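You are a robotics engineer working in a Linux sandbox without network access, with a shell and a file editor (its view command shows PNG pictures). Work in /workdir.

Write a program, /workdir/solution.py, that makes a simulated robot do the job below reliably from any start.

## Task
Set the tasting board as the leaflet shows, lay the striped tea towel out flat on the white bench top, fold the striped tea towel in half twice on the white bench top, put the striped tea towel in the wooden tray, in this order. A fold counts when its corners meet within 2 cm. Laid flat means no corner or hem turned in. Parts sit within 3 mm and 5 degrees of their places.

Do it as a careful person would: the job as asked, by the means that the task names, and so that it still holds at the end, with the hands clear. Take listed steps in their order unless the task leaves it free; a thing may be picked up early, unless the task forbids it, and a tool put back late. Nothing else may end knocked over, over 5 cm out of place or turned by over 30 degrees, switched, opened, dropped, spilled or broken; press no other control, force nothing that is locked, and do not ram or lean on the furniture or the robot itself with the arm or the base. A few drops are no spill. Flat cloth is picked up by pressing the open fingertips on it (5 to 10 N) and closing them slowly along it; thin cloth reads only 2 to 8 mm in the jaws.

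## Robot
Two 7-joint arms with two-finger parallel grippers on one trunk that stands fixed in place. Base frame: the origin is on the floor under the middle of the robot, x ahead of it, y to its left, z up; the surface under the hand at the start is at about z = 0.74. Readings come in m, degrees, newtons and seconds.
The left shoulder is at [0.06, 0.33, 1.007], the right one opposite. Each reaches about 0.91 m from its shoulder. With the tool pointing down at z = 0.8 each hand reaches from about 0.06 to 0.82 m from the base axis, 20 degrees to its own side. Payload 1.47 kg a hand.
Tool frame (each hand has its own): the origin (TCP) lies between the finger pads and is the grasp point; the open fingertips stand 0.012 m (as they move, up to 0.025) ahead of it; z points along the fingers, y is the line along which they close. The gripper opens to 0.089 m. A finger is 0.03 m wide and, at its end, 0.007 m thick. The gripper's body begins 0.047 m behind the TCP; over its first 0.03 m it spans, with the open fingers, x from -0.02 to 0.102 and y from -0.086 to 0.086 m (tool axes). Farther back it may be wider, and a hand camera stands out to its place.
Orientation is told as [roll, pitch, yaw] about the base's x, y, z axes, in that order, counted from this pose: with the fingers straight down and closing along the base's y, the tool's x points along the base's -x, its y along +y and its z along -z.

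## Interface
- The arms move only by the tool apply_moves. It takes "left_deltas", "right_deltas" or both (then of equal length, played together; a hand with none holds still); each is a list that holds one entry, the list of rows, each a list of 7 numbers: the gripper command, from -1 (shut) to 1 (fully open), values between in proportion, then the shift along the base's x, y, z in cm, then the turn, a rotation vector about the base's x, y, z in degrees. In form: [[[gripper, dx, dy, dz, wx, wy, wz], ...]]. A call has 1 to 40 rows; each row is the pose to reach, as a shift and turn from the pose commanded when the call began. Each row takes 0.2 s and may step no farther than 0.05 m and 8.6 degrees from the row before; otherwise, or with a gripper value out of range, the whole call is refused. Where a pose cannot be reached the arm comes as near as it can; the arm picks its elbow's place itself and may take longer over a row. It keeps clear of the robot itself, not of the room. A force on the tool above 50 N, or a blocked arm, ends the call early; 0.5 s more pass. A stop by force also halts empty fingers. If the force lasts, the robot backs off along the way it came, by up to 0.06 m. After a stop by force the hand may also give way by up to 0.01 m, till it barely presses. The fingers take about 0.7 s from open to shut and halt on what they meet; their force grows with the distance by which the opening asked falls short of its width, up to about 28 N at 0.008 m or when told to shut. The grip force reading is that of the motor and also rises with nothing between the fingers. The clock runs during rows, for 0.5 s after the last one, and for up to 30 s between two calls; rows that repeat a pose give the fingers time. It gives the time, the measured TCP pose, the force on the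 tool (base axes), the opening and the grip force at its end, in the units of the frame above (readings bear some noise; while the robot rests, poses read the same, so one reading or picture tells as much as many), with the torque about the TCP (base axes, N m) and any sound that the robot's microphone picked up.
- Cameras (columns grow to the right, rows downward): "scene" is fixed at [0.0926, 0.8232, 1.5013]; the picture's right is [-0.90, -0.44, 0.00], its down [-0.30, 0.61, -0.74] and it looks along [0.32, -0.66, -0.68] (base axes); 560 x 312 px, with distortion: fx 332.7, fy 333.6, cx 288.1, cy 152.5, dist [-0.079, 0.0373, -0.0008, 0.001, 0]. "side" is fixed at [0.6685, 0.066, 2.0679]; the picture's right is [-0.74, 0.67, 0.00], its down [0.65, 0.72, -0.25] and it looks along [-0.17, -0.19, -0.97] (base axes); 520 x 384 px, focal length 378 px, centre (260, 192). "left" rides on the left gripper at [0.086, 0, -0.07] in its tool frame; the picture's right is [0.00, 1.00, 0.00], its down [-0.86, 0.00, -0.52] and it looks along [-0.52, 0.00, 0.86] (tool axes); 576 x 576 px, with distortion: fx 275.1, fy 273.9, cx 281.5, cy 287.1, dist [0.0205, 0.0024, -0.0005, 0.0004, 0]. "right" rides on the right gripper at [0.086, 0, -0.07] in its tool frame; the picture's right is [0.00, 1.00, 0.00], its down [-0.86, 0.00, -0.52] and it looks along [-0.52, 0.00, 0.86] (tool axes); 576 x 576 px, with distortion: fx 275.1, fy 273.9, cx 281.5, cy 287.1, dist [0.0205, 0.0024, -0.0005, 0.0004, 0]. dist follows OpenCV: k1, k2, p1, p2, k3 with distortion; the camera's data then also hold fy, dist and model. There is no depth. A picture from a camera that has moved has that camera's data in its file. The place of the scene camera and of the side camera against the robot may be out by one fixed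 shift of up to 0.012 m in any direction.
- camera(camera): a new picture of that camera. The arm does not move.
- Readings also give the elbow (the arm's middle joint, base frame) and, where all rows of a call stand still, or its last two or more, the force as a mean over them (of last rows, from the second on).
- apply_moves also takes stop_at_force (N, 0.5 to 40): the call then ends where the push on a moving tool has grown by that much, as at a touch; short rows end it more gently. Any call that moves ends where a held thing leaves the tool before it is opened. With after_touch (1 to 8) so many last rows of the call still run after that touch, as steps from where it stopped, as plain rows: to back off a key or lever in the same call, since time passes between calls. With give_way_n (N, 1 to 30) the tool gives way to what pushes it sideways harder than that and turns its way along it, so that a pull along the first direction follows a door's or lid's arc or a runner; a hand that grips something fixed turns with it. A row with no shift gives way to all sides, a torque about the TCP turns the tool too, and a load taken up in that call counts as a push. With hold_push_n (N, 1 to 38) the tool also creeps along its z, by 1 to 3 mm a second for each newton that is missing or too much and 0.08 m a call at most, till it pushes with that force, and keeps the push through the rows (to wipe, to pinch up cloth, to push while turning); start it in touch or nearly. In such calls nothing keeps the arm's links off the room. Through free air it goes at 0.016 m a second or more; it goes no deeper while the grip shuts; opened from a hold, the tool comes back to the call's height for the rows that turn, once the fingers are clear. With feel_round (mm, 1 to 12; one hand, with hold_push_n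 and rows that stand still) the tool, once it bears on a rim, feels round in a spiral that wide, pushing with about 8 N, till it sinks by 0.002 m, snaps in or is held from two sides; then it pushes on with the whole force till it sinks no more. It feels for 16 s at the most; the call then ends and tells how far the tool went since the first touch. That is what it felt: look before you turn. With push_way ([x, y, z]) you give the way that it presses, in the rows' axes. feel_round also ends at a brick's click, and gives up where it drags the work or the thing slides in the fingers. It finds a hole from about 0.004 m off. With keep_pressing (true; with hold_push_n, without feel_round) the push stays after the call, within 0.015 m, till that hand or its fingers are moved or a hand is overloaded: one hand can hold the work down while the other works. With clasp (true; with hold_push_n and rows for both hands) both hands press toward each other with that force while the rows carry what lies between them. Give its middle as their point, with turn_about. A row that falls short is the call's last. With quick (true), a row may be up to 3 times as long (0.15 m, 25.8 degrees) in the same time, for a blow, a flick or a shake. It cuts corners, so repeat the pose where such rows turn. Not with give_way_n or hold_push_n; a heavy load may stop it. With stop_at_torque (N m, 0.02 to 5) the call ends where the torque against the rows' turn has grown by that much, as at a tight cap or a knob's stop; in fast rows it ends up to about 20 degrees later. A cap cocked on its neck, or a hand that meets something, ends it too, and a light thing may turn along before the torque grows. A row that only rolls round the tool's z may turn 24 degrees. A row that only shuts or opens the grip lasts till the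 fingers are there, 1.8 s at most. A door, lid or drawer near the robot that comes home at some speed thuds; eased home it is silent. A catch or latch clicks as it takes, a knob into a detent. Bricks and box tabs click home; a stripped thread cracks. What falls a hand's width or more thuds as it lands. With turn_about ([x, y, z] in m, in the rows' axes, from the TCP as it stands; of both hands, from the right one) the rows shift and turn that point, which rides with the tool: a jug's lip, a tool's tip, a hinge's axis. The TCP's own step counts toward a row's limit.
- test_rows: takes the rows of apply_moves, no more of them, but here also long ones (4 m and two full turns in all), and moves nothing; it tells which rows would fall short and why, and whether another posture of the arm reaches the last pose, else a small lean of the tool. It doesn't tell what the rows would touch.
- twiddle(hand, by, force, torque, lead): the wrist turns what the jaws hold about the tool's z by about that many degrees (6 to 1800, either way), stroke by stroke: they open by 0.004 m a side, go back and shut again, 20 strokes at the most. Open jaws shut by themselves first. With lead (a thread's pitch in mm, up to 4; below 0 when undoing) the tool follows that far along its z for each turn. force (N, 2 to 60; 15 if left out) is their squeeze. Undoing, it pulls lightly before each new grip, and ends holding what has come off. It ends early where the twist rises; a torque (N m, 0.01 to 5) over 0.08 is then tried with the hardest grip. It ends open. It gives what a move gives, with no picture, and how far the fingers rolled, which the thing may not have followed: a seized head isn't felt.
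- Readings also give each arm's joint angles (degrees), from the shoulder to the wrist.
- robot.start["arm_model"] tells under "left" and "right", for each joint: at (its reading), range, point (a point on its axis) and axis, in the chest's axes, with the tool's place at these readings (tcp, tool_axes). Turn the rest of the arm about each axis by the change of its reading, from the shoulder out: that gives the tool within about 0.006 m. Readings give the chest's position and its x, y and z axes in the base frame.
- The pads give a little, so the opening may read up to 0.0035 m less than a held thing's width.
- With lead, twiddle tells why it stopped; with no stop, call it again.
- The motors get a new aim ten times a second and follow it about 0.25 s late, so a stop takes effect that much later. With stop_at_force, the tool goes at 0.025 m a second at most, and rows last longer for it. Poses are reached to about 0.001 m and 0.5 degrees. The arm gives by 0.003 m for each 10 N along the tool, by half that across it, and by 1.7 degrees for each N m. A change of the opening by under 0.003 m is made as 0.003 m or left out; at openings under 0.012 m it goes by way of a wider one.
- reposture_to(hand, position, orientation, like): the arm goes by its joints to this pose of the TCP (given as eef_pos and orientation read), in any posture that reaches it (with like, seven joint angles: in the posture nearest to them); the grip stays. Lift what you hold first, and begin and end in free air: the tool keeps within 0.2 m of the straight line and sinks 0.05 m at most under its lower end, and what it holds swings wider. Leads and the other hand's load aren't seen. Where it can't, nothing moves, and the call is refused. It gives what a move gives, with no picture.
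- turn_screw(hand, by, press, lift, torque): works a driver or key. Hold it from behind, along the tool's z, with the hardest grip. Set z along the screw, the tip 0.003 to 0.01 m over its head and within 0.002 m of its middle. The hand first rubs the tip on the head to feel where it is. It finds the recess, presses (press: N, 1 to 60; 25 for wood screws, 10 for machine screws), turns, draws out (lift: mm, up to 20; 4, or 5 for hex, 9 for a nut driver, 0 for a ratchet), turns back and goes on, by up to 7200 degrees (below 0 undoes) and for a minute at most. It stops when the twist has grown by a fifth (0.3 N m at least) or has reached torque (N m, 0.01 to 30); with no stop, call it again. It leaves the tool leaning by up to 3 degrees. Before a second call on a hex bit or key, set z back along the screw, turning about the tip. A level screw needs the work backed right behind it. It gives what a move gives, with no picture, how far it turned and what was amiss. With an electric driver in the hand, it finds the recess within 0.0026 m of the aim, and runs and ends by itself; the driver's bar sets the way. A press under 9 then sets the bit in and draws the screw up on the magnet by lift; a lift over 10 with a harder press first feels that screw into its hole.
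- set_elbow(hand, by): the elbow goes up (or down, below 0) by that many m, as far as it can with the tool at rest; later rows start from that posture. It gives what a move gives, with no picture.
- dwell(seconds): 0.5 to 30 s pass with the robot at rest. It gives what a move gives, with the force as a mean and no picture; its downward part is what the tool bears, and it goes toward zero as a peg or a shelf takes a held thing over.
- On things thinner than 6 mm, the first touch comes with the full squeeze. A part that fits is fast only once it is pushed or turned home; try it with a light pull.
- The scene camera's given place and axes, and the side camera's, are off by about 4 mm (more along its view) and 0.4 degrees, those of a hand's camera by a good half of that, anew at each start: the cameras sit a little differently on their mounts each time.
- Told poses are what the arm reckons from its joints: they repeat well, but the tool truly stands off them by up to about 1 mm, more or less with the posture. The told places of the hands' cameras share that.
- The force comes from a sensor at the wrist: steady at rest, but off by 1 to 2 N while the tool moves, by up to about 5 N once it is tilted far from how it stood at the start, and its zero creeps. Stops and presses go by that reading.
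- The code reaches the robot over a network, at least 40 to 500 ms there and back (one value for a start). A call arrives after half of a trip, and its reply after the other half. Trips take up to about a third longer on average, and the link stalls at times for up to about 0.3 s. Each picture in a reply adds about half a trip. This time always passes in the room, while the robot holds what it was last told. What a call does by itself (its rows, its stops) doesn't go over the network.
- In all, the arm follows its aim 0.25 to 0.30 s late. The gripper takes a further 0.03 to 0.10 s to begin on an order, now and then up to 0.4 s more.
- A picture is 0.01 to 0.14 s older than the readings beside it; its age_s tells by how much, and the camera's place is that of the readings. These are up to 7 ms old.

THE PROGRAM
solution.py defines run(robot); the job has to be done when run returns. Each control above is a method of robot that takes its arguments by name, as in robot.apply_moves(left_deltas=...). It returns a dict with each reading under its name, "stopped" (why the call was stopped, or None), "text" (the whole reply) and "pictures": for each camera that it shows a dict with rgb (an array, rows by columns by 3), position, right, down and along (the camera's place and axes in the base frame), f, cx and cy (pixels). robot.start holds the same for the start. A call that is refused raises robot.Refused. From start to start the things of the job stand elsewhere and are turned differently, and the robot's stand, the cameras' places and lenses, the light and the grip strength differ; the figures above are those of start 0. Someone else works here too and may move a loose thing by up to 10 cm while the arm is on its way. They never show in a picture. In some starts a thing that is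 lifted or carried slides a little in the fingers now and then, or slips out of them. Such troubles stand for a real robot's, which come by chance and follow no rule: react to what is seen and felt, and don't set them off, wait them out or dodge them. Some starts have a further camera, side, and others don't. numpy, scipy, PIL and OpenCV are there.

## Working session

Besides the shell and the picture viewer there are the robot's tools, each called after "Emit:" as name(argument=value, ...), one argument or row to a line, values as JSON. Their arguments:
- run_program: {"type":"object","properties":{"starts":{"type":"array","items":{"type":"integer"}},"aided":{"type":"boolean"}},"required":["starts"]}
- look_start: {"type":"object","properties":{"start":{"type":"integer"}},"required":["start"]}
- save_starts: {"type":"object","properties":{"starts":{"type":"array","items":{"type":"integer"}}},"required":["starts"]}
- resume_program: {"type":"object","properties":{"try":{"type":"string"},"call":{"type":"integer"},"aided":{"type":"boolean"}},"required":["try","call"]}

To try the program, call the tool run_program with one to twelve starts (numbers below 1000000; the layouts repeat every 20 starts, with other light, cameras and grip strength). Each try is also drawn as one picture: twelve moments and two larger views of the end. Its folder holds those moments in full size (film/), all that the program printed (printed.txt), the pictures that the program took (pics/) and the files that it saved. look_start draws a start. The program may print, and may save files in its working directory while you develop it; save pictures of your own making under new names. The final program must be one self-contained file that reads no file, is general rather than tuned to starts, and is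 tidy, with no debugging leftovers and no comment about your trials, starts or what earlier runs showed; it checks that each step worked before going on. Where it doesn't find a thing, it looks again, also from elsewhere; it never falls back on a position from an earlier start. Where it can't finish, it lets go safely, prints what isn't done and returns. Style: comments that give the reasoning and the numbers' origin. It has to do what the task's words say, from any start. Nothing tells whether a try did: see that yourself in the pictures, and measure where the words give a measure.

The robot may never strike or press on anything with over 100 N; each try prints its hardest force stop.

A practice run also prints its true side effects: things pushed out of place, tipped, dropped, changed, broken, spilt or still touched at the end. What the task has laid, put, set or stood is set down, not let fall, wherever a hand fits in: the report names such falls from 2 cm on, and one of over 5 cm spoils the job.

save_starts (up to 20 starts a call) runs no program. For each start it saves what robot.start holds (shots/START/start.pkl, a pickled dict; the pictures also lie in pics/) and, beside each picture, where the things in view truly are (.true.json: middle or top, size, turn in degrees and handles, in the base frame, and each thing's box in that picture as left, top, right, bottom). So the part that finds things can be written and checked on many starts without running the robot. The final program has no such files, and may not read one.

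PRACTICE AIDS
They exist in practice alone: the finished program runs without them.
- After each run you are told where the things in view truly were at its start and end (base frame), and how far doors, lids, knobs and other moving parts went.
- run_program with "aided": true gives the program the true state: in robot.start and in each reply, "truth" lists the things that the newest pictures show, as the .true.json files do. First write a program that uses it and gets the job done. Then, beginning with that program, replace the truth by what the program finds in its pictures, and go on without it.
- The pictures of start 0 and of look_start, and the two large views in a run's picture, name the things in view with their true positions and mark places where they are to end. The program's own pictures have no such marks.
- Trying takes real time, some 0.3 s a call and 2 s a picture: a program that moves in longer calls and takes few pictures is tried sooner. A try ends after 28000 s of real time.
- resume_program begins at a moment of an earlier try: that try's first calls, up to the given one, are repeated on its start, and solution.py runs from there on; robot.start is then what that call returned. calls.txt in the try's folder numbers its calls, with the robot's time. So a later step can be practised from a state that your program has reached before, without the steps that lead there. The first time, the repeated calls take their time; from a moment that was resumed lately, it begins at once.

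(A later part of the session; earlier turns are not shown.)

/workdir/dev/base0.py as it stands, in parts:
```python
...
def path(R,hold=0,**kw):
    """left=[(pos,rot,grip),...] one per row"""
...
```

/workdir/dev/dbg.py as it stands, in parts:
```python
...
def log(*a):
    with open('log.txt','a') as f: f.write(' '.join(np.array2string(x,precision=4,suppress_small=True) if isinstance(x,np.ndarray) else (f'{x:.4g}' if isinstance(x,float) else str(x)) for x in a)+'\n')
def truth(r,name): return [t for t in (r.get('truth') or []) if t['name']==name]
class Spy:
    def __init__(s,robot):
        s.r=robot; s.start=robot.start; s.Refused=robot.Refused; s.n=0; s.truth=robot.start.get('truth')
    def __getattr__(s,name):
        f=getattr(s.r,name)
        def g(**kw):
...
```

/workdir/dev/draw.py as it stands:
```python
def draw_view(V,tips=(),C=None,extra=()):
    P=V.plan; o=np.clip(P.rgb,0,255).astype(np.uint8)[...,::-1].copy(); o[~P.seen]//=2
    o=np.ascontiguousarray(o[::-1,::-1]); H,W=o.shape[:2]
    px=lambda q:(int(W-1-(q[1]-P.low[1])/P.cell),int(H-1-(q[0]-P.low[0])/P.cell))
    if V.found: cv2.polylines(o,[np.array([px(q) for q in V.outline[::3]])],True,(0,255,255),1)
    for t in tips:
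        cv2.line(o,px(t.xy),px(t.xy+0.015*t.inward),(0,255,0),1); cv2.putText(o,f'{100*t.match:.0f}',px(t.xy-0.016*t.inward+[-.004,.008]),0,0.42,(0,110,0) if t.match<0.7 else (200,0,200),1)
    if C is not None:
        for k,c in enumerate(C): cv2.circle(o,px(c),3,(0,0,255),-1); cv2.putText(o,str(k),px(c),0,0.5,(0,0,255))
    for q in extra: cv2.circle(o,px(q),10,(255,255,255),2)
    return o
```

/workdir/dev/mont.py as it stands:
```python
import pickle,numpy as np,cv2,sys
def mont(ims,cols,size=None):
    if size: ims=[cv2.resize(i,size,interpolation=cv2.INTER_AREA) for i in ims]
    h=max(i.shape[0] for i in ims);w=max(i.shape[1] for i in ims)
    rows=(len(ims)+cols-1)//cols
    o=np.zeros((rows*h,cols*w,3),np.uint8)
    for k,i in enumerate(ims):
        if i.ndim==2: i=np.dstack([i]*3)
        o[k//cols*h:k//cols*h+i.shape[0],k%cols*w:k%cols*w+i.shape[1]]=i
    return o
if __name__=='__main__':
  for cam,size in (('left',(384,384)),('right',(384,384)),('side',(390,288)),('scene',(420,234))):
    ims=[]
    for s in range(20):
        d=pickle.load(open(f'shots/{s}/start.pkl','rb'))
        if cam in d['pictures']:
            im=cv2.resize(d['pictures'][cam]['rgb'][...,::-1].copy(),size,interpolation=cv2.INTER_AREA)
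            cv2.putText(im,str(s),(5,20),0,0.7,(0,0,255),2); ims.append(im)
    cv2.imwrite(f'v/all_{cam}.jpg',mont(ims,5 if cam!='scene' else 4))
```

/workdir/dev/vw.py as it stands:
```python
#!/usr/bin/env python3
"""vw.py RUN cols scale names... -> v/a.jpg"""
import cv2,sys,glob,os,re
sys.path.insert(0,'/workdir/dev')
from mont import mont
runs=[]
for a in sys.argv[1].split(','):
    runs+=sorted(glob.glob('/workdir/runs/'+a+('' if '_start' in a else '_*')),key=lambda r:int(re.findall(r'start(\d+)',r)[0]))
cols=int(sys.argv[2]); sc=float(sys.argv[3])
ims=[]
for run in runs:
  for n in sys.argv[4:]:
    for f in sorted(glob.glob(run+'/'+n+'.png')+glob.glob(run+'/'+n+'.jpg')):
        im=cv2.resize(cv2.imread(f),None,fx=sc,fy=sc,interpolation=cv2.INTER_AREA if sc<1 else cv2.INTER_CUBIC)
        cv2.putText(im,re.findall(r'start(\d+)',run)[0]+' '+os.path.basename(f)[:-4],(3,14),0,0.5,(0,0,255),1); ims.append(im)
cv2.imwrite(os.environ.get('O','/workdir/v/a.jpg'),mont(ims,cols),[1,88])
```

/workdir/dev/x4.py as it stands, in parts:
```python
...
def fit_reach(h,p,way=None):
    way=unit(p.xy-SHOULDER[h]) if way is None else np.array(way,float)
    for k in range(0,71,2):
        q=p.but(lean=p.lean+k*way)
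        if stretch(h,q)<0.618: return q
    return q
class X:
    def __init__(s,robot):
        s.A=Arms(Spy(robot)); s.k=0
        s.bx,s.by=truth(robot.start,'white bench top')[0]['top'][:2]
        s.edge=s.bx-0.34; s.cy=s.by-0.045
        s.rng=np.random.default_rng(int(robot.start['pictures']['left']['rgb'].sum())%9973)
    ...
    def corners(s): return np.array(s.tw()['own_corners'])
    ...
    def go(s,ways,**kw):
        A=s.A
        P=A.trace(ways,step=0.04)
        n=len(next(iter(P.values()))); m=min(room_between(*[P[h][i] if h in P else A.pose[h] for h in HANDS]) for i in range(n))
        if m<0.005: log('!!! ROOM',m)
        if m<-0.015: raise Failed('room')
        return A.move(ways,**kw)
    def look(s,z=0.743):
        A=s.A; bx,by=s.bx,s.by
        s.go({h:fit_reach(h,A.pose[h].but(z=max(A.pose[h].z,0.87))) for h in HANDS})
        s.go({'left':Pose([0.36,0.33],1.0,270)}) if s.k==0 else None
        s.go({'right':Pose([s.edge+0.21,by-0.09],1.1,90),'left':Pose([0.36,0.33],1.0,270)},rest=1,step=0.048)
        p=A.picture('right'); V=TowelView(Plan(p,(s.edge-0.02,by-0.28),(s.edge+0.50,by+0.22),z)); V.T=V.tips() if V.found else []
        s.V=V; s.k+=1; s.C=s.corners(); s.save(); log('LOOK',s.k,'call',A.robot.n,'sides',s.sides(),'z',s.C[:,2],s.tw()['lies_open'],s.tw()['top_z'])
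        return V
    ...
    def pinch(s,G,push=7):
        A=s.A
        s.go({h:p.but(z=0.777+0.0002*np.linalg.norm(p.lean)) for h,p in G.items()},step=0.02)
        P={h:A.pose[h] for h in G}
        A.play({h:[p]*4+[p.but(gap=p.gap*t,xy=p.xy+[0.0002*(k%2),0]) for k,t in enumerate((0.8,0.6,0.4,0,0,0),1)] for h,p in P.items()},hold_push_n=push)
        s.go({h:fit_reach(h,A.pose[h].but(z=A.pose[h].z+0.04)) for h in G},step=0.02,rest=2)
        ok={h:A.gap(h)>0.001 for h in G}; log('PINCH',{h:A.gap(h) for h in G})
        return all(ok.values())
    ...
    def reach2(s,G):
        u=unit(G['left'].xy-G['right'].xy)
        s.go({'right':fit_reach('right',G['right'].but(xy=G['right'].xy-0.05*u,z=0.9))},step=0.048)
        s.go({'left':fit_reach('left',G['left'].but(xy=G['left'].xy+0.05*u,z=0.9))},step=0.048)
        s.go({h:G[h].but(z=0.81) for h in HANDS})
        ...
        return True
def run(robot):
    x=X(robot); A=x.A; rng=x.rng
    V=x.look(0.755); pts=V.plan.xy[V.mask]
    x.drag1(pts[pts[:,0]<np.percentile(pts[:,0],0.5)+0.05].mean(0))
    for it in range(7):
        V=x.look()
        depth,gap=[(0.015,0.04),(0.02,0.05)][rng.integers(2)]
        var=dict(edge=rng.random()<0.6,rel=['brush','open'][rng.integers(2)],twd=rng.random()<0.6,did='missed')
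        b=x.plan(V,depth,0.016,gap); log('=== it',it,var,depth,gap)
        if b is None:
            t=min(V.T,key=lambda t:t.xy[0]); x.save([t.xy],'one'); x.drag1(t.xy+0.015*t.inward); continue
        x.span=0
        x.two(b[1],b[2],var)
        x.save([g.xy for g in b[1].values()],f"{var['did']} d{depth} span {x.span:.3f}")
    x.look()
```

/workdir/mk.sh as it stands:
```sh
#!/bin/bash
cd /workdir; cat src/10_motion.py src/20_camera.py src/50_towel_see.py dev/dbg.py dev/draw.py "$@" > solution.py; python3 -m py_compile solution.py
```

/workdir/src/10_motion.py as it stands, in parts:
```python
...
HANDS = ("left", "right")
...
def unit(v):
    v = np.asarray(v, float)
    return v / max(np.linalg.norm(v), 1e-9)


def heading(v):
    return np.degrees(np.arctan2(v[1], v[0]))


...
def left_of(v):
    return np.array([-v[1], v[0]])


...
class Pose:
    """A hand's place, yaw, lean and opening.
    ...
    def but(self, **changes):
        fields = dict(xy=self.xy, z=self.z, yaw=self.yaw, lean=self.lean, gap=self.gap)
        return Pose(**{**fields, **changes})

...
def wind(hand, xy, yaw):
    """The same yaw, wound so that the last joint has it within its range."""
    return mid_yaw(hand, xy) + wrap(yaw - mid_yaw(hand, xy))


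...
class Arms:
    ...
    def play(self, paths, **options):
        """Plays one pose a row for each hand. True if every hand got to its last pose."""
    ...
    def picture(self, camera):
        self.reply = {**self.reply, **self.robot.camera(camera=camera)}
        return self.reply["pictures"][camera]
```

```bash
cd /workdir && python3 dev/vw.py 008_start1,008_start3,008_start5,008_start9,008_start16 8 0.48 'o?'; for s in 1 3 5 9 12 16; do echo "--- $s"; grep -E "^(LOOK|PINCH|span|!!!)" runs/008_start$s/log.txt | sed -E "s/'left'|'right'//g" | tr '\n' ' ' | sed 's/LOOK/\nL/g' | cut -c1-230; echo; done; grep -h -i -E "passed its limit|out of reach|blocked" runs/008_start*/log.txt | sed -E 's/stops so far.*stopped//' | cut -c1-420
```

```text
--- 1

L 1 call 4 sides [0.0936 0.135  0.1133 0.0966 0.2076 0.0641] z [0.741 0.741 0.741 0.752] 0.24 0.788 
L 2 call 13 sides [0.0772 0.2231 0.1647 0.1614 0.295  0.0854] z [0.759 0.753 0.765 0.741] 0.27 0.786 PINCH {: 0.0028, : 0.002} span 0.1748 hang [0.89  0.838 1.171 1.153] 
L 3 call 27 sides [0.1052 0.3    0.2168 0.2553 0.3395 0.2911] z [0.775 0.741 0.741 0.742] 0.49 0.784 PINCH {: 0.0036, : 0.002} span 0.1617 hang [1.2   1.152 0.804 0.835] 
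L 4 call 41 sides [0.1938 0.3275 0.2304 0.2051 0.3802 0.2835] z [0.788 0.744 0.741 0.747] 0.52 0.788 PINCH {: 0.0025, : 0.002} span 0.09565 hang [0.782 0.816 1.143 1.052] 
L 5 call 55 sides [0.1382 0.2902 0.228  0.2596 0.3629 0.2878] z [0.751 0.741 0.746 0.744] 0.58 0.775 PINCH {: 0.0067, : 0.0025} span 0.1807 hang [1.148 1.161 0.817 0.872] 
L 6 call 69 sides [0.1243 0.2872 0.0778 0.2517 0.279  0.2937] z [0.742 0.743 0.741 0.742] 0.55 0.771 PINCH {: 0.0048, : 0.0036} span 0.1477 hang [0.82  0.839 1.149 1.129] 
L 7 call 83 sides [0.147  0.2674 0.0947 0.2466 0.3076 0.2535] z [0.741 0.741 0.744 0.758] 0.55 0.775 PINCH {: 0.0031, : 0.0132} span 0.1952 hang [1.161 1.16  0.834 0.862] 
L 8 call 97 sides [0.1682 0.276  0.1345 0.295  0.3699 0.2676] z [0.752 0.749 0.741 0.741] 0.6 0.77 PINCH {: 0.0036, : 0.0028} span 0.1404 hang [0.809 0.842 1.163 1.099] 
L 9 call 111 sides [0.2264 0.2644 0.1142 0.2872 0.3632 0.2684] z [0.757 0.741 0.743 0.758] 0.59 0.796 

--- 3

L 1 call 4 sides [0.0757 0.1669 0.1243 0.0927 0.2021 0.1059] z [0.741 0.741 0.741 0.744] 0.23 0.795 
L 2 call 13 sides [0.0326 0.2496 0.1157 0.1822 0.2818 0.1498] z [0.769 0.748 0.76  0.744] 0.23 0.786 
L 3 call 22 sides [0.0905 0.3694 0.2834 0.2513 0.4128 0.1645] z [0.741 0.741 0.752 0.741] 0.46 0.772 PINCH {: 0.0035, : 0.0023} span 0.2853 hang [1.148 1.156 0.945 1.153] 
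L 4 call 38 sides [0.229  0.197  0.2548 0.3151 0.3735 0.1137] z [0.757 0.774 0.744 0.767] 0.35 0.793 
L 5 call 47 sides [0.0809 0.3567 0.2587 0.1344 0.3032 0.128 ] z [0.741 0.747 0.741 0.741] 0.34 0.786 PINCH {: 0.0116, : 0.0084} span 0.2749 hang [1.031 1.159 0.866 1.058] 
L 6 call 61 sides [0.1606 0.35   0.1914 0.0367 0.1924 0.1776] z [0.741 0.753 0.745 0.742] 0.51 0.767 PINCH {: 0.0032, : 0.0035} span 0.2564 hang [1.054 1.175 0.892 1.038] 
L 7 call 75 sides [0.1589 0.3449 0.185  0.1199 0.1862 0.2227] z [0.754 0.753 0.741 0.744] 0.48 0.773 PINCH {: 0.0104, : 0.0023} span 0.096 hang [0.758 0.828 1.154 1.012] 
L 8 call 89 sides [0.2285 0.2939 0.2389 0.3081 0.4094 0.3502] z [0.755 0.761 0.743 0.757] 0.67 0.766 PINCH {: 0.002, : 0.0023} span 0.2009 hang [1.178 1.174 0.797 0.824] 
L 9 call 103 sides [0.2501 0.356  0.2932 0.3364 0.4552 0.4231] z [0.76  0.767 0.741 0.741] 0.82 0.769 

--- 5

L 1 call 4 sides [0.0708 0.1792 0.1523 0.089  0.2105 0.0282] z [0.741 0.741 0.741 0.795] 0.2 0.827 
L 2 call 13 sides [0.012  0.2631 0.121  0.2124 0.2514 0.2212] z [0.747 0.744 0.741 0.741] 0.28 0.787 PINCH {: 0.0022, : 0.0019} span 0.221 hang [0.806 0.865 1.167 1.158] 
L 3 call 27 sides [0.1549 0.2455 0.2812 0.2483 0.318  0.3284] z [0.741 0.743 0.76  0.743] 0.61 0.771 PINCH {: 0.0033, : 0.0037} span 0.1647 hang [1.163 1.163 0.837 0.831] 
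L 4 call 41 sides [0.1742 0.3648 0.2911 0.3325 0.4163 0.4131] z [0.756 0.771 0.741 0.741] 0.76 0.772 PINCH {: 0.0022, : 0.0022} span 0.256 hang [0.805 0.807 1.182 1.167] 
L 5 call 55 sides [0.273  0.3644 0.2794 0.3732 0.4836 0.4366] z [0.743 0.741 0.756 0.741] 0.96 0.757 PINCH {: 0.0022, : 0.003} span 0.26 hang [0.799 0.82  1.189 1.161] 
L 6 call 69 sides [0.2831 0.3621 0.269  0.3458 0.4698 0.4266] z [0.743 0.754 0.769 0.742] 0.89 0.77 PINCH {: 0.0022, : 0.0022} span 0.2671 hang [1.162 1.16  0.816 0.812] 
L 7 call 83 sides [0.2806 0.3762 0.292  0.3582 0.4786 0.4521] z [0.741 0.75  0.741 0.762] 0.94 0.764 PINCH {: 0.003, : 0.003} span 0.259 hang [1.162 1.17  0.818 0.812] 
L 8 call 97 sides [0.274  0.3567 0.292  0.3589 0.4766 0.4347] z [0.741 0.75  0.741 0.762] 0.93 0.764 PINCH {: 0.003, : 0.003} span 0.269 hang [1.161 1.173 0.836 0.811] 
L 9 call 111 sides [0.281  0.38   0.2941 0.3893 0.4915 0.4685] z [0.753 0.741 0.741 0.741] 0.99 0.754 

--- 9

L 1 call 4 sides [0.0799 0.1436 0.1252 0.1068 0.1833 0.1335] z [0.741 0.741 0.741 0.741] 0.22 0.793 
L 2 call 13 sides [0.0214 0.2473 0.0875 0.2008 0.2621 0.1911] z [0.758 0.745 0.743 0.741] 0.23 0.793 
L 3 call 22 sides [0.0401 0.2504 0.0949 0.2308 0.2904 0.1939] z [0.769 0.748 0.745 0.741] 0.26 0.782 PINCH {: 0.0048, : 0.0024} span 0.09132 hang [0.817 0.914 1.118 1.156] 
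L 4 call 36 sides [0.1592 0.0794 0.08   0.2879 0.2381 0.1352] z [0.767 0.741 0.755 0.777] 0.31 0.794 PINCH {: 0.0028, : 0.004} span 0.07115 hang [1.175 1.073 0.782 0.832] 
L 5 call 50 sides [0.0993 0.2159 0.0651 0.2618 0.3142 0.1674] z [0.751 0.744 0.741 0.742] 0.41 0.769 PINCH {: 0.0064, : 0.0028} span 0.1019 hang [0.823 0.844 1.137 1.087] 
L 6 call 64 sides [0.1477 0.2819 0.0814 0.2551 0.3111 0.2641] z [0.757 0.744 0.745 0.746] 0.51 0.769 PINCH {: 0.0032, : 0.0028} span 0.2301 hang [1.184 1.167 0.842 0.808] 
L 7 call 78 sides [0.2521 0.2128 0.2496 0.3247 0.339  0.3857] z [0.769 0.755 0.759 0.744] 0.6 0.784 PINCH {: 0.0024, : 0.002} span 0.2458 hang [0.784 0.816 1.187 1.177] 
L 8 call 92 sides [0.2882 0.3808 0.2714 0.3942 0.4841 0.4715] z [0.753 0.741 0.753 0.743] 0.94 0.758 PINCH {: 0.0028, : 0.0028} span 0.2515 hang [1.191 1.171 0.811 0.799] 
L 9 call 106 sides [0.274  0.381  0.2921 0.3911 0.4879 0.469 ] z [0.762 0.741 0.747 0.743] 0.98 0.762 

--- 12

L 1 call 4 sides [0.0695 0.1846 0.0796 0.1403 0.2032 0.1072] z [0.741 0.741 0.741 0.801] 0.22 0.806 
L 2 call 13 sides [0.026  0.2356 0.0918 0.2226 0.2616 0.199 ] z [0.757 0.752 0.741 0.741] 0.29 0.787 PINCH {: 0.0036, : 0.0021} span 0.181 hang [0.812 0.873 1.14  1.164] 
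L 3 call 27 sides [0.1179 0.1815 0.2449 0.36   0.2979 0.2971] z [0.741 0.741 0.754 0.761] 0.57 0.767 PINCH {: 0.0025, : 0.0021} !!! ROOM -0.0119 !!! ROOM -0.01449 span 0.1342 hang [1.036 0.927 0.741 0.75 ] !!! ROOM -0.02313 

--- 16

L 1 call 4 sides [0.0838 0.1727 0.0966 0.1689 0.2123 0.1716] z [0.741 0.741 0.741 0.741] 0.24 0.808 
L 2 call 13 sides [0.0305 0.2716 0.1371 0.1594 0.293  0.1424] z [0.765 0.753 0.741 0.741] 0.29 0.781 PINCH {: 0.0032, : 0.002} !!! ROOM 0.00372 span 0.1024 hang [0.788 0.907 1.13  0.941] 
L 3 call 27 sides [0.1923 0.1702 0.1989 0.2746 0.3552 0.1929] z [0.748 0.741 0.745 0.741] 0.62 0.766 PINCH {: 0.0125, : 0.0028} span 0.297 hang [0.829 0.741 0.916 1.148] 
L 4 call 41 sides [0.1938 0.2608 0.1515 0.2194 0.0754 0.3697] z [0.748 0.741 0.741 0.742] 0.43 0.776 
L 5 call 50 sides [0.0511 0.2019 0.1401 0.3307 0.2301 0.318 ] z [0.777 0.75  0.741 0.742] 0.41 0.784 PINCH {: 0.0127, : 0.0028} span 0.2223 hang [1.123 1.112 0.935 0.811] 
L 6 call 63 sides [0.0505 0.1965 0.062  0.2945 0.2326 0.2576] z [0.741 0.758 0.746 0.75 ] 0.3 0.785 PINCH {: 0.0028, : 0.0084} span 0.2786 hang [0.96  0.858 1.171 1.055] 
L 7 call 77 sides [0.1679 0.3766 0.242  0.1543 0.3954 0.1987] z [0.741 0.752 0.745 0.742] 0.63 0.777 PINCH {: 0.0116, : 0.0024} span 0.297 hang [0.742 0.818 1.155 0.968] 
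L 8 call 91 sides [0.0598 0.329  0.125  0.2067 0.3195 0.2303] z [0.741 0.752 0.741 0.767] 0.36 0.781 PINCH {: 0.0041, : 0.0043} !!! ROOM -0.02997 

  #35 103.0s/209 apply  l n40 [0.2521, -0.1813, 1.0518] [-5.7, 4.6, 138.7] F[2.6, -6.3, 0.5] g0.0025/21.9 J[97, 14, -29, 88, 0, 78, 27] r n40 [0.3441, -0.2847, 1.0512] [7.5, 1.0, 102.0] F[-5.1, 6.6, 0.5] g0.0025/21.2 J[24, -31, -10, 130, -6, 88, 94]  in row 28 (left hand): the force on the tool passed its limit at 57 N (the readings are from after the stop) (hand on the other arm); the commanded pose is now the measu
  #57 166.9s/339 apply  l n40 [0.4467, -0.0463, 1.1383] [-0.1, 0.0, -131.4] F[0.1, 0.2, -0.3] g0.0041/27.9 J[46, 16, -3, 68, 1, 95, 92] r n40 [0.4758, -0.2697, 1.1386] [0.1, -0.8, 97.9] F[-0.4, -0.9, 0.3] g0.0004/0.0 J[49, -12, -35, 98, -6, 91, 96]  in row 35 (right hand): the force on the tool passed its limit at 50 N (the readings are from after the stop); the commanded pose is now the measured one 
  #18 53.7s/98 apply {'hold_push_n': 7} l n10 [0.5829, -0.0165, 0.77] [0.3, -23.9, -133.0] F[0.0, 1.2, 7.1] g0.02/0.8 J[21, 49, 6, 77, 20, 61, 61] r n10 [0.5299, -0.0728, 0.771] [0.0, -24.2, 47.5] F[0.1, -0.3, 1.5] g0.02/0.9 J[175, -27, -152, 132, -24, 1, 174] right hand out of reach, approached as far as the arm can: row 7 (row 7: joint 1, 7 at its end (1 is at the shoulder); short by 0.0 m and 0.0 degrees) 
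```

View /workdir/v/a.jpg

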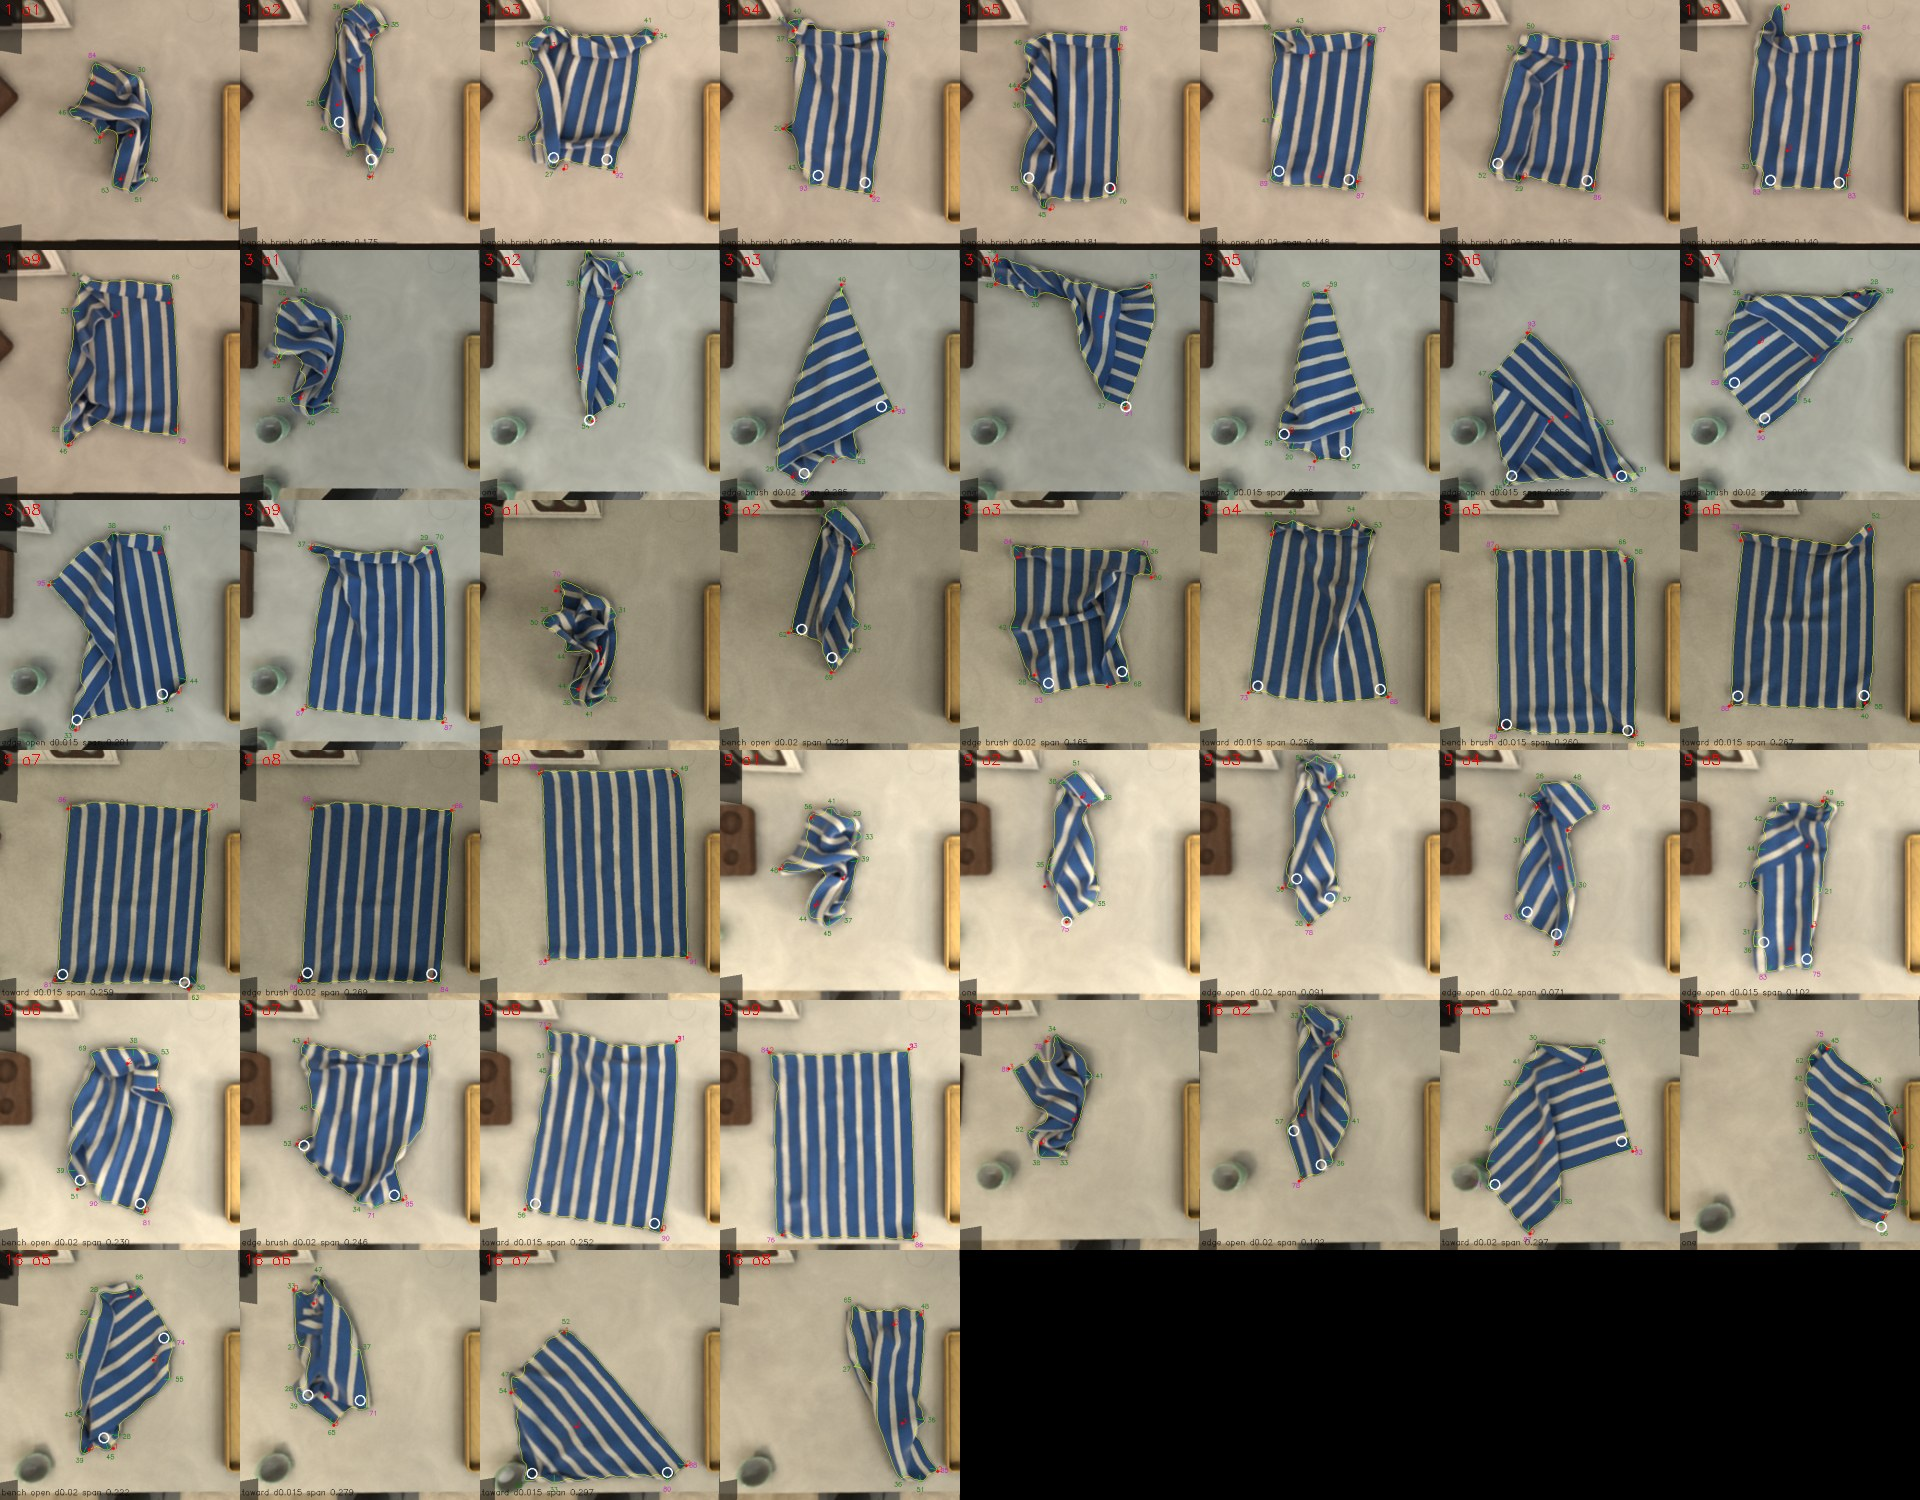

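```bash
cd /workdir && python3 - <<'E'
import cv2,glob,sys
sys.path.insert(0,'dev')
from mont import mont
ims=[]
for r,ks in (('008_start5',(-5,-2,-1)),('008_start9',(-1,)),('008_start3',(-1,-7))):
    fs=sorted(f for f in glob.glob(f'runs/{r}/pics/*right.png'))
    for k in ks: ims.append(cv2.resize(cv2.imread(fs[k])[20:420,60:520],None,fx=1.4,fy=1.4,interpolation=cv2.INTER_CUBIC))
cv2.imwrite('v/a.jpg',mont(ims,3),[1,90])
E
```

```text
(no output)
```

View /workdir/v/a.jpg

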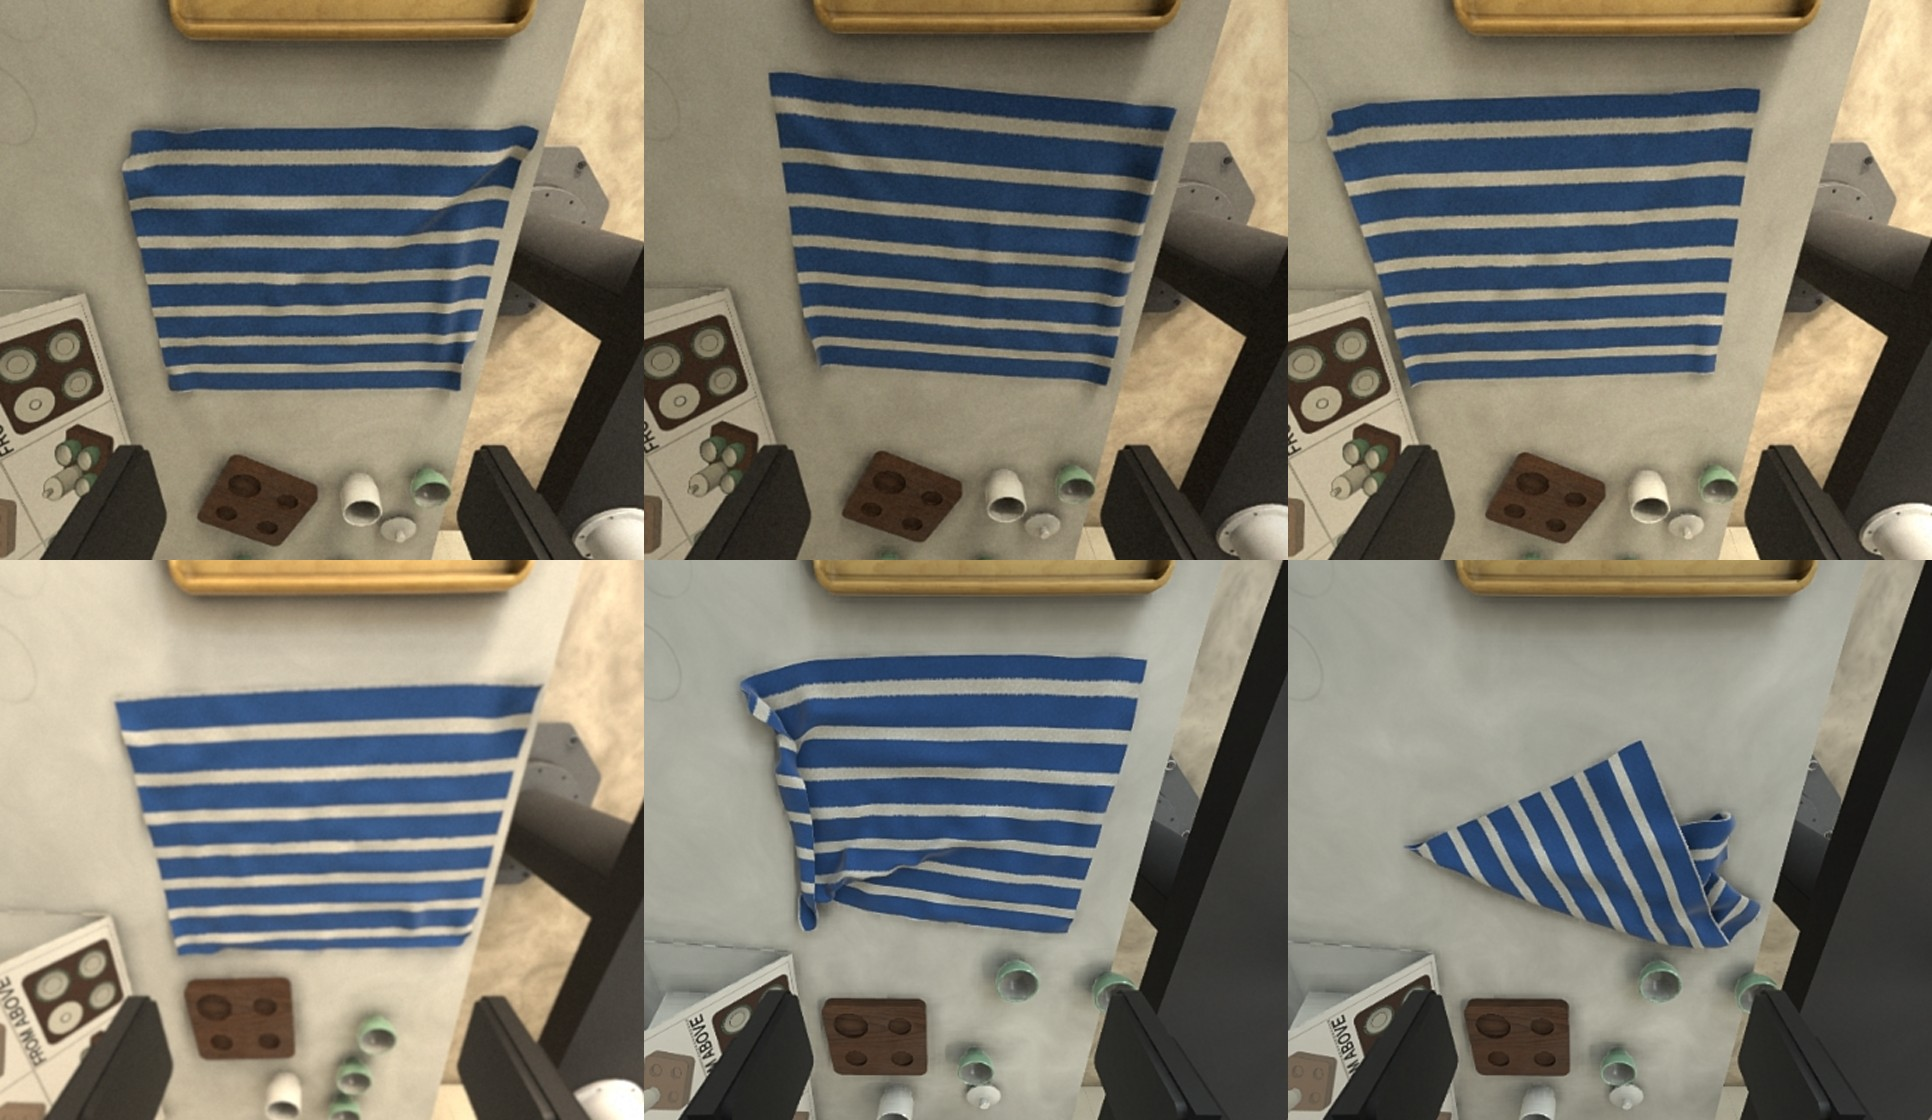

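```bash
cd /workdir && python3 - <<'E'
s=open('dev/x4.py').read()
open('dev/xc.py','w').write(s[:s.index('def run(robot)')].replace("s.bx,s.by=truth(robot.start,'white bench top')[0]['top'][:2]","s.bx,s.by=truth(robot.start,'white bench top')[0]['top'][:2] if truth(robot.start,'white bench top') else BXY"))
E
cat > dev/x5.py <<'E'
BXY=(0.696,-0.11)
def frame(x):
    C=x.corners(); o=np.argsort(C[:,0]); n=sorted(o[:2],key=lambda i:-C[i,1]); f=sorted(o[2:],key=lambda i:-C[i,1])
    return n,f
def run(robot):
    x=X(robot); A=x.A; x.k=1
    x.look(); n,f=frame(x); C=x.corners()
    # iron the near corners
    u=unit(C[n[0],:2]-C[n[1],:2]); a=-left_of(u)
    G={h:Pose(C[i,:2]+0.012*a-s*0.05*u,0.79,wind(h,C[i,:2],heading(u)+(180 if h=='left' else 0)),gap=0) for h,i,s in (('left',n[0],1),('right',n[1],-1))}
    x.reach2(G); x.go({h:G[h].but(z=0.771) for h in HANDS},step=0.02)
    x.go({h:G[h].but(z=0.771,xy=G[h].xy+s*0.04*u) for h,s in (('left',1),('right',-1))},step=0.01)
    log('swept',x.corners())
    A.play({h:[A.pose[h]]*5 for h in HANDS},hold_push_n=6); log('pressed',x.corners())
    x.look(); C=x.corners()
    u=unit(C[n[0],:2]-C[n[1],:2]); a=-left_of(u)
    G={h:Pose(C[i,:2]+0.015*a-s*0.016*u,0.79,wind(h,C[i,:2],heading(u)+(180 if h=='left' else 0)),gap=0.04) for h,i,s in (('left',n[0],1),('right',n[1],-1))}
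    x.reach2(G); x.pinch(G); log('rel',[x.corners()[i]-A.pose[h].pos for h,i in zip(HANDS,n)])
    A.picture('left'); A.picture('right')
    T={h:C[i,:2]-0.02*a-s*0.016*u for h,i,s in (('left',f[0],1),('right',f[1],-1))}
    def P(t,z): return {h:fit_reach(h,G[h].but(xy=G[h].xy+t*(T[h]-G[h].xy),z=z,gap=0)) for h in HANDS}
    for t,z in ((0.25,0.87),(0.5,0.92),(0.75,0.86),(1,0.78)):
        x.go(P(t,z),step=0.025); log('fold',t,x.corners()); A.picture('scene')
    A.picture('right')
    A.play({h:[A.pose[h].but(gap=0.04)]*2 for h in HANDS}); log('opened',x.corners()); A.picture('right')
    x.go({h:fit_reach(h,A.pose[h].but(xy=A.pose[h].xy+0.04*a,z=0.776)) for h in HANDS},step=0.01); log('brushed',x.corners())
    x.look()
E
./mk.sh dev/xc.py dev/x5.py
```

```text
(no output)
```

Emit:
resume_program(
  try="008_start9",
  call=106,
  aided=true,
)

```text
start 9: the program crashed; ended at 293 s after 0 calls; force stops 0; side effects: none; picture: runs/009_start9/film.png
truly, at the start (base frame, m): tasting board middle [0.669, 0.124, 0.749], turned -179.0 degrees; brewing cup middle [0.614, 0.273, 0.768], turned 154.0 degrees; china lid middle [0.581, 0.426, 0.754], turned 150.0 degrees; tasting bowl middle [0.5, 0.229, 0.759], turned -66.0 degrees; tasting bowl middle [0.512, 0.322, 0.759], turned 120.0 degrees; tasting bowl middle [0.473, 0.136, 0.759], turned -37.0 degrees; striped tea towel middle [0.608, -0.115, 0.758], its own corners [[0.53, -0.09, 0.741], [0.586, -0.147, 0.741], [0.713, -0.08, 0.741], [0.606, -0.015, 0.741]], 22% lying open; white bench top top [0.696, -0.11, 0.74], turned -90.0 degrees; towel tray top [0.536, -0.47, 0.745], turned -90.0 degrees; wooden tray middle [0.536, -0.47, 0.752], turned -90.0 degrees
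truly, at the end (base frame, m): tasting board middle [0.669, 0.124, 0.749], turned -179.0 degrees; brewing cup middle [0.614, 0.273, 0.768], turned 154.0 degrees; china lid middle [0.581, 0.426, 0.754], turned 150.0 degrees; tasting bowl middle [0.5, 0.229, 0.759], turned -66.0 degrees; tasting bowl middle [0.512, 0.322, 0.759], turned 120.0 degrees; tasting bowl middle [0.473, 0.136, 0.759], turned -37.0 degrees; striped tea towel middle [0.552, -0.147, 0.742], its own corners [[0.361, -0.294, 0.762], [0.365, -0.02, 0.741], [0.745, 0.007, 0.747], [0.752, -0.285, 0.743]], 98% lying open; white bench top top [0.696, -0.11, 0.74], turned -90.0 degrees; towel tray top [0.536, -0.47, 0.745], turned -90.0 degrees; wooden tray middle [0.536, -0.47, 0.752], turned -90.0 degrees
Traceback (most recent call last):
  File "solution.py", line 526, in run
    x=X(robot); A=x.A; x.k=1
  File "solution.py", line 420, in __init__
    s.rng=np.random.default_rng(int(robot.start['pictures']['left']['rgb'].sum())%9973)
                                    ~~~~~~~~~~~~~~~~~~~~~~~^^^^^^^^
KeyError: 'left'
```

```bash
cd /workdir && python3 - <<'E'
s=open('dev/xc.py').read()
s=s.replace("int(robot.start['pictures']['left']['rgb'].sum())%9973","int(1e4*s.A.pose['left'].xy.sum()+1e4)")
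open('dev/xc.py','w').write(s)
s=open('dev/dbg.py').read()
s=s.replace("s.truth=robot.start.get('truth')\n","s.truth=robot.start.get('truth')\n        if 'left_eef_pos' not in s.start: s.start={**s.start,**s.dwell(seconds=0.5)}\n")
open('dev/dbg.py','w').write(s)
E
./mk.sh dev/xc.py dev/x5.py
```

```text
(no output)
```

Emit:
resume_program(
  try="008_start9",
  call=106,
  aided=true,
)

```text
start 9: the program ran to its end; ended at 347 s after 35 calls; force stops 0; side effects: none; picture: runs/010_start9/film.png
truly, at the start (base frame, m): tasting board middle [0.669, 0.124, 0.749], turned -179.0 degrees; brewing cup middle [0.614, 0.273, 0.768], turned 154.0 degrees; china lid middle [0.581, 0.426, 0.754], turned 150.0 degrees; tasting bowl middle [0.5, 0.229, 0.759], turned -66.0 degrees; tasting bowl middle [0.512, 0.322, 0.759], turned 120.0 degrees; tasting bowl middle [0.473, 0.136, 0.759], turned -37.0 degrees; striped tea towel middle [0.608, -0.115, 0.758], its own corners [[0.53, -0.09, 0.741], [0.586, -0.147, 0.741], [0.713, -0.08, 0.741], [0.606, -0.015, 0.741]], 22% lying open; white bench top top [0.696, -0.11, 0.74], turned -90.0 degrees; towel tray top [0.536, -0.47, 0.745], turned -90.0 degrees; wooden tray middle [0.536, -0.47, 0.752], turned -90.0 degrees
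truly, at the end (base frame, m): tasting board middle [0.669, 0.124, 0.749], turned -179.0 degrees; brewing cup middle [0.614, 0.273, 0.768], turned 154.0 degrees; china lid middle [0.581, 0.426, 0.754], turned 150.0 degrees; tasting bowl middle [0.5, 0.229, 0.759], turned -66.0 degrees; tasting bowl middle [0.512, 0.322, 0.759], turned 120.0 degrees; tasting bowl middle [0.473, 0.136, 0.759], turned -37.0 degrees; striped tea towel middle [0.663, -0.143, 0.743], its own corners [[0.793, -0.265, 0.743], [0.763, 0.002, 0.749], [0.73, 0.002, 0.741], [0.736, -0.29, 0.745]], 55% lying open; white bench top top [0.696, -0.11, 0.74], turned -90.0 degrees; towel tray top [0.536, -0.47, 0.745], turned -90.0 degrees; wooden tray middle [0.536, -0.47, 0.752], turned -90.0 degrees
```

```bash
cd /workdir && cat > dev/lg.sh <<'E'
#!/bin/bash
# prints the non-call lines of a log, arrays joined
for r in /workdir/runs/$1*; do echo "--- $(basename $r)"; python3 - "$r/log.txt" <<'P'
import sys,re
t=open(sys.argv[1]).read()
t=re.sub(r'\n \[',' [',t); t=re.sub(r'\[ +','[',t); t=re.sub(r' +\]',']',t)
for l in t.split('\n'):
    if l.startswith('  #'):
        if re.search('passed its limit|out of reach|blocked|left the tool|fall short',l): print('   ',re.sub(r'J\[.*?\]|stops so far.*? N|\(the readings.*','',l)[:300])
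    elif l and not l.startswith('        T'): print(re.sub(' +',' ',l)[:260])
P
done
E
chmod +x dev/lg.sh; dev/lg.sh 010; ls runs/010_start9/pics | grep png | tr '\n' ' '; python3 dev/vw.py 010 4 0.8 'o?' 'pics/0[0-9][1-9]*' 
```

```text
--- 010_start9
LOOK 2 call 3 sides [0.274 0.381 0.2921 0.3911 0.4879 0.469] z [0.762 0.741 0.747 0.743] 0.98 0.762
swept [[0.358 -0.301 0.744] [0.364 -0.019 0.741] [0.745 0.007 0.747] [0.752 -0.285 0.743]]
pressed [[0.36 -0.301 0.741] [0.357 -0.013 0.741] [0.745 0.007 0.747] [0.752 -0.285 0.743]]
LOOK 3 call 12 sides [0.284 0.3886 0.2921 0.3952 0.4935 0.479] z [0.751 0.741 0.747 0.743] 0.98 0.751
PINCH {'left': 0.0028, 'right': 0.0032}
rel [array([-0.0019, 0.0059, -0.0221]), array([-0.0021, -0.0093, -0.0263])]
fold 0.25 [[0.461 -0.288 0.845] [0.458 -0.019 0.848] [0.723 0.003 0.747] [0.729 -0.289 0.743]]
fold 0.5 [[0.55 -0.284 0.895] [0.546 -0.015 0.898] [0.724 0.003 0.747] [0.729 -0.289 0.743]]
fold 0.75 [[0.641 -0.28 0.835] [0.634 -0.01 0.838] [0.724 0.003 0.747] [0.729 -0.289 0.743]]
fold 1 [[0.731 -0.276 0.756] [0.726 -0.007 0.757] [0.73 0.002 0.741] [0.737 -0.289 0.745]]
opened [[0.713 -0.271 0.756] [0.709 -0.005 0.747] [0.73 0.002 0.741] [0.736 -0.29 0.747]]
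brushed [[0.76 -0.269 0.761] [0.752 -0.006 0.754] [0.73 0.002 0.741] [0.736 -0.29 0.747]]
LOOK 4 call 35 sides [0.2687 0.033 0.2921 0.0622 0.2743 0.2932] z [0.743 0.749 0.741 0.745] 0.55 0.757
138_right.png 141_right.png 151_right.png 159_left.png 160_right.png 162_scene.png 164_scene.png 166_scene.png 168_scene.png 169_right.png 171_right.png 175_right.png 
```

View /workdir/v/a.jpg

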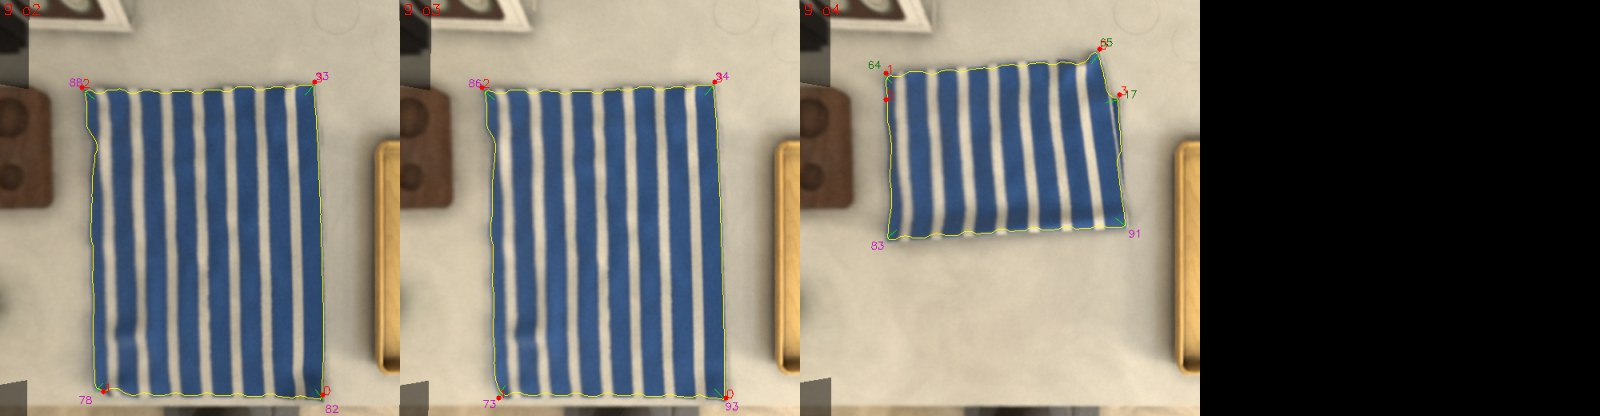

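```bash
cd /workdir && python3 dev/vw.py 010 4 0.8 'pics/159*' 'pics/160*' 'pics/169*' 'pics/171*' 'pics/16[2468]*' 
```

```text
(no output)
```

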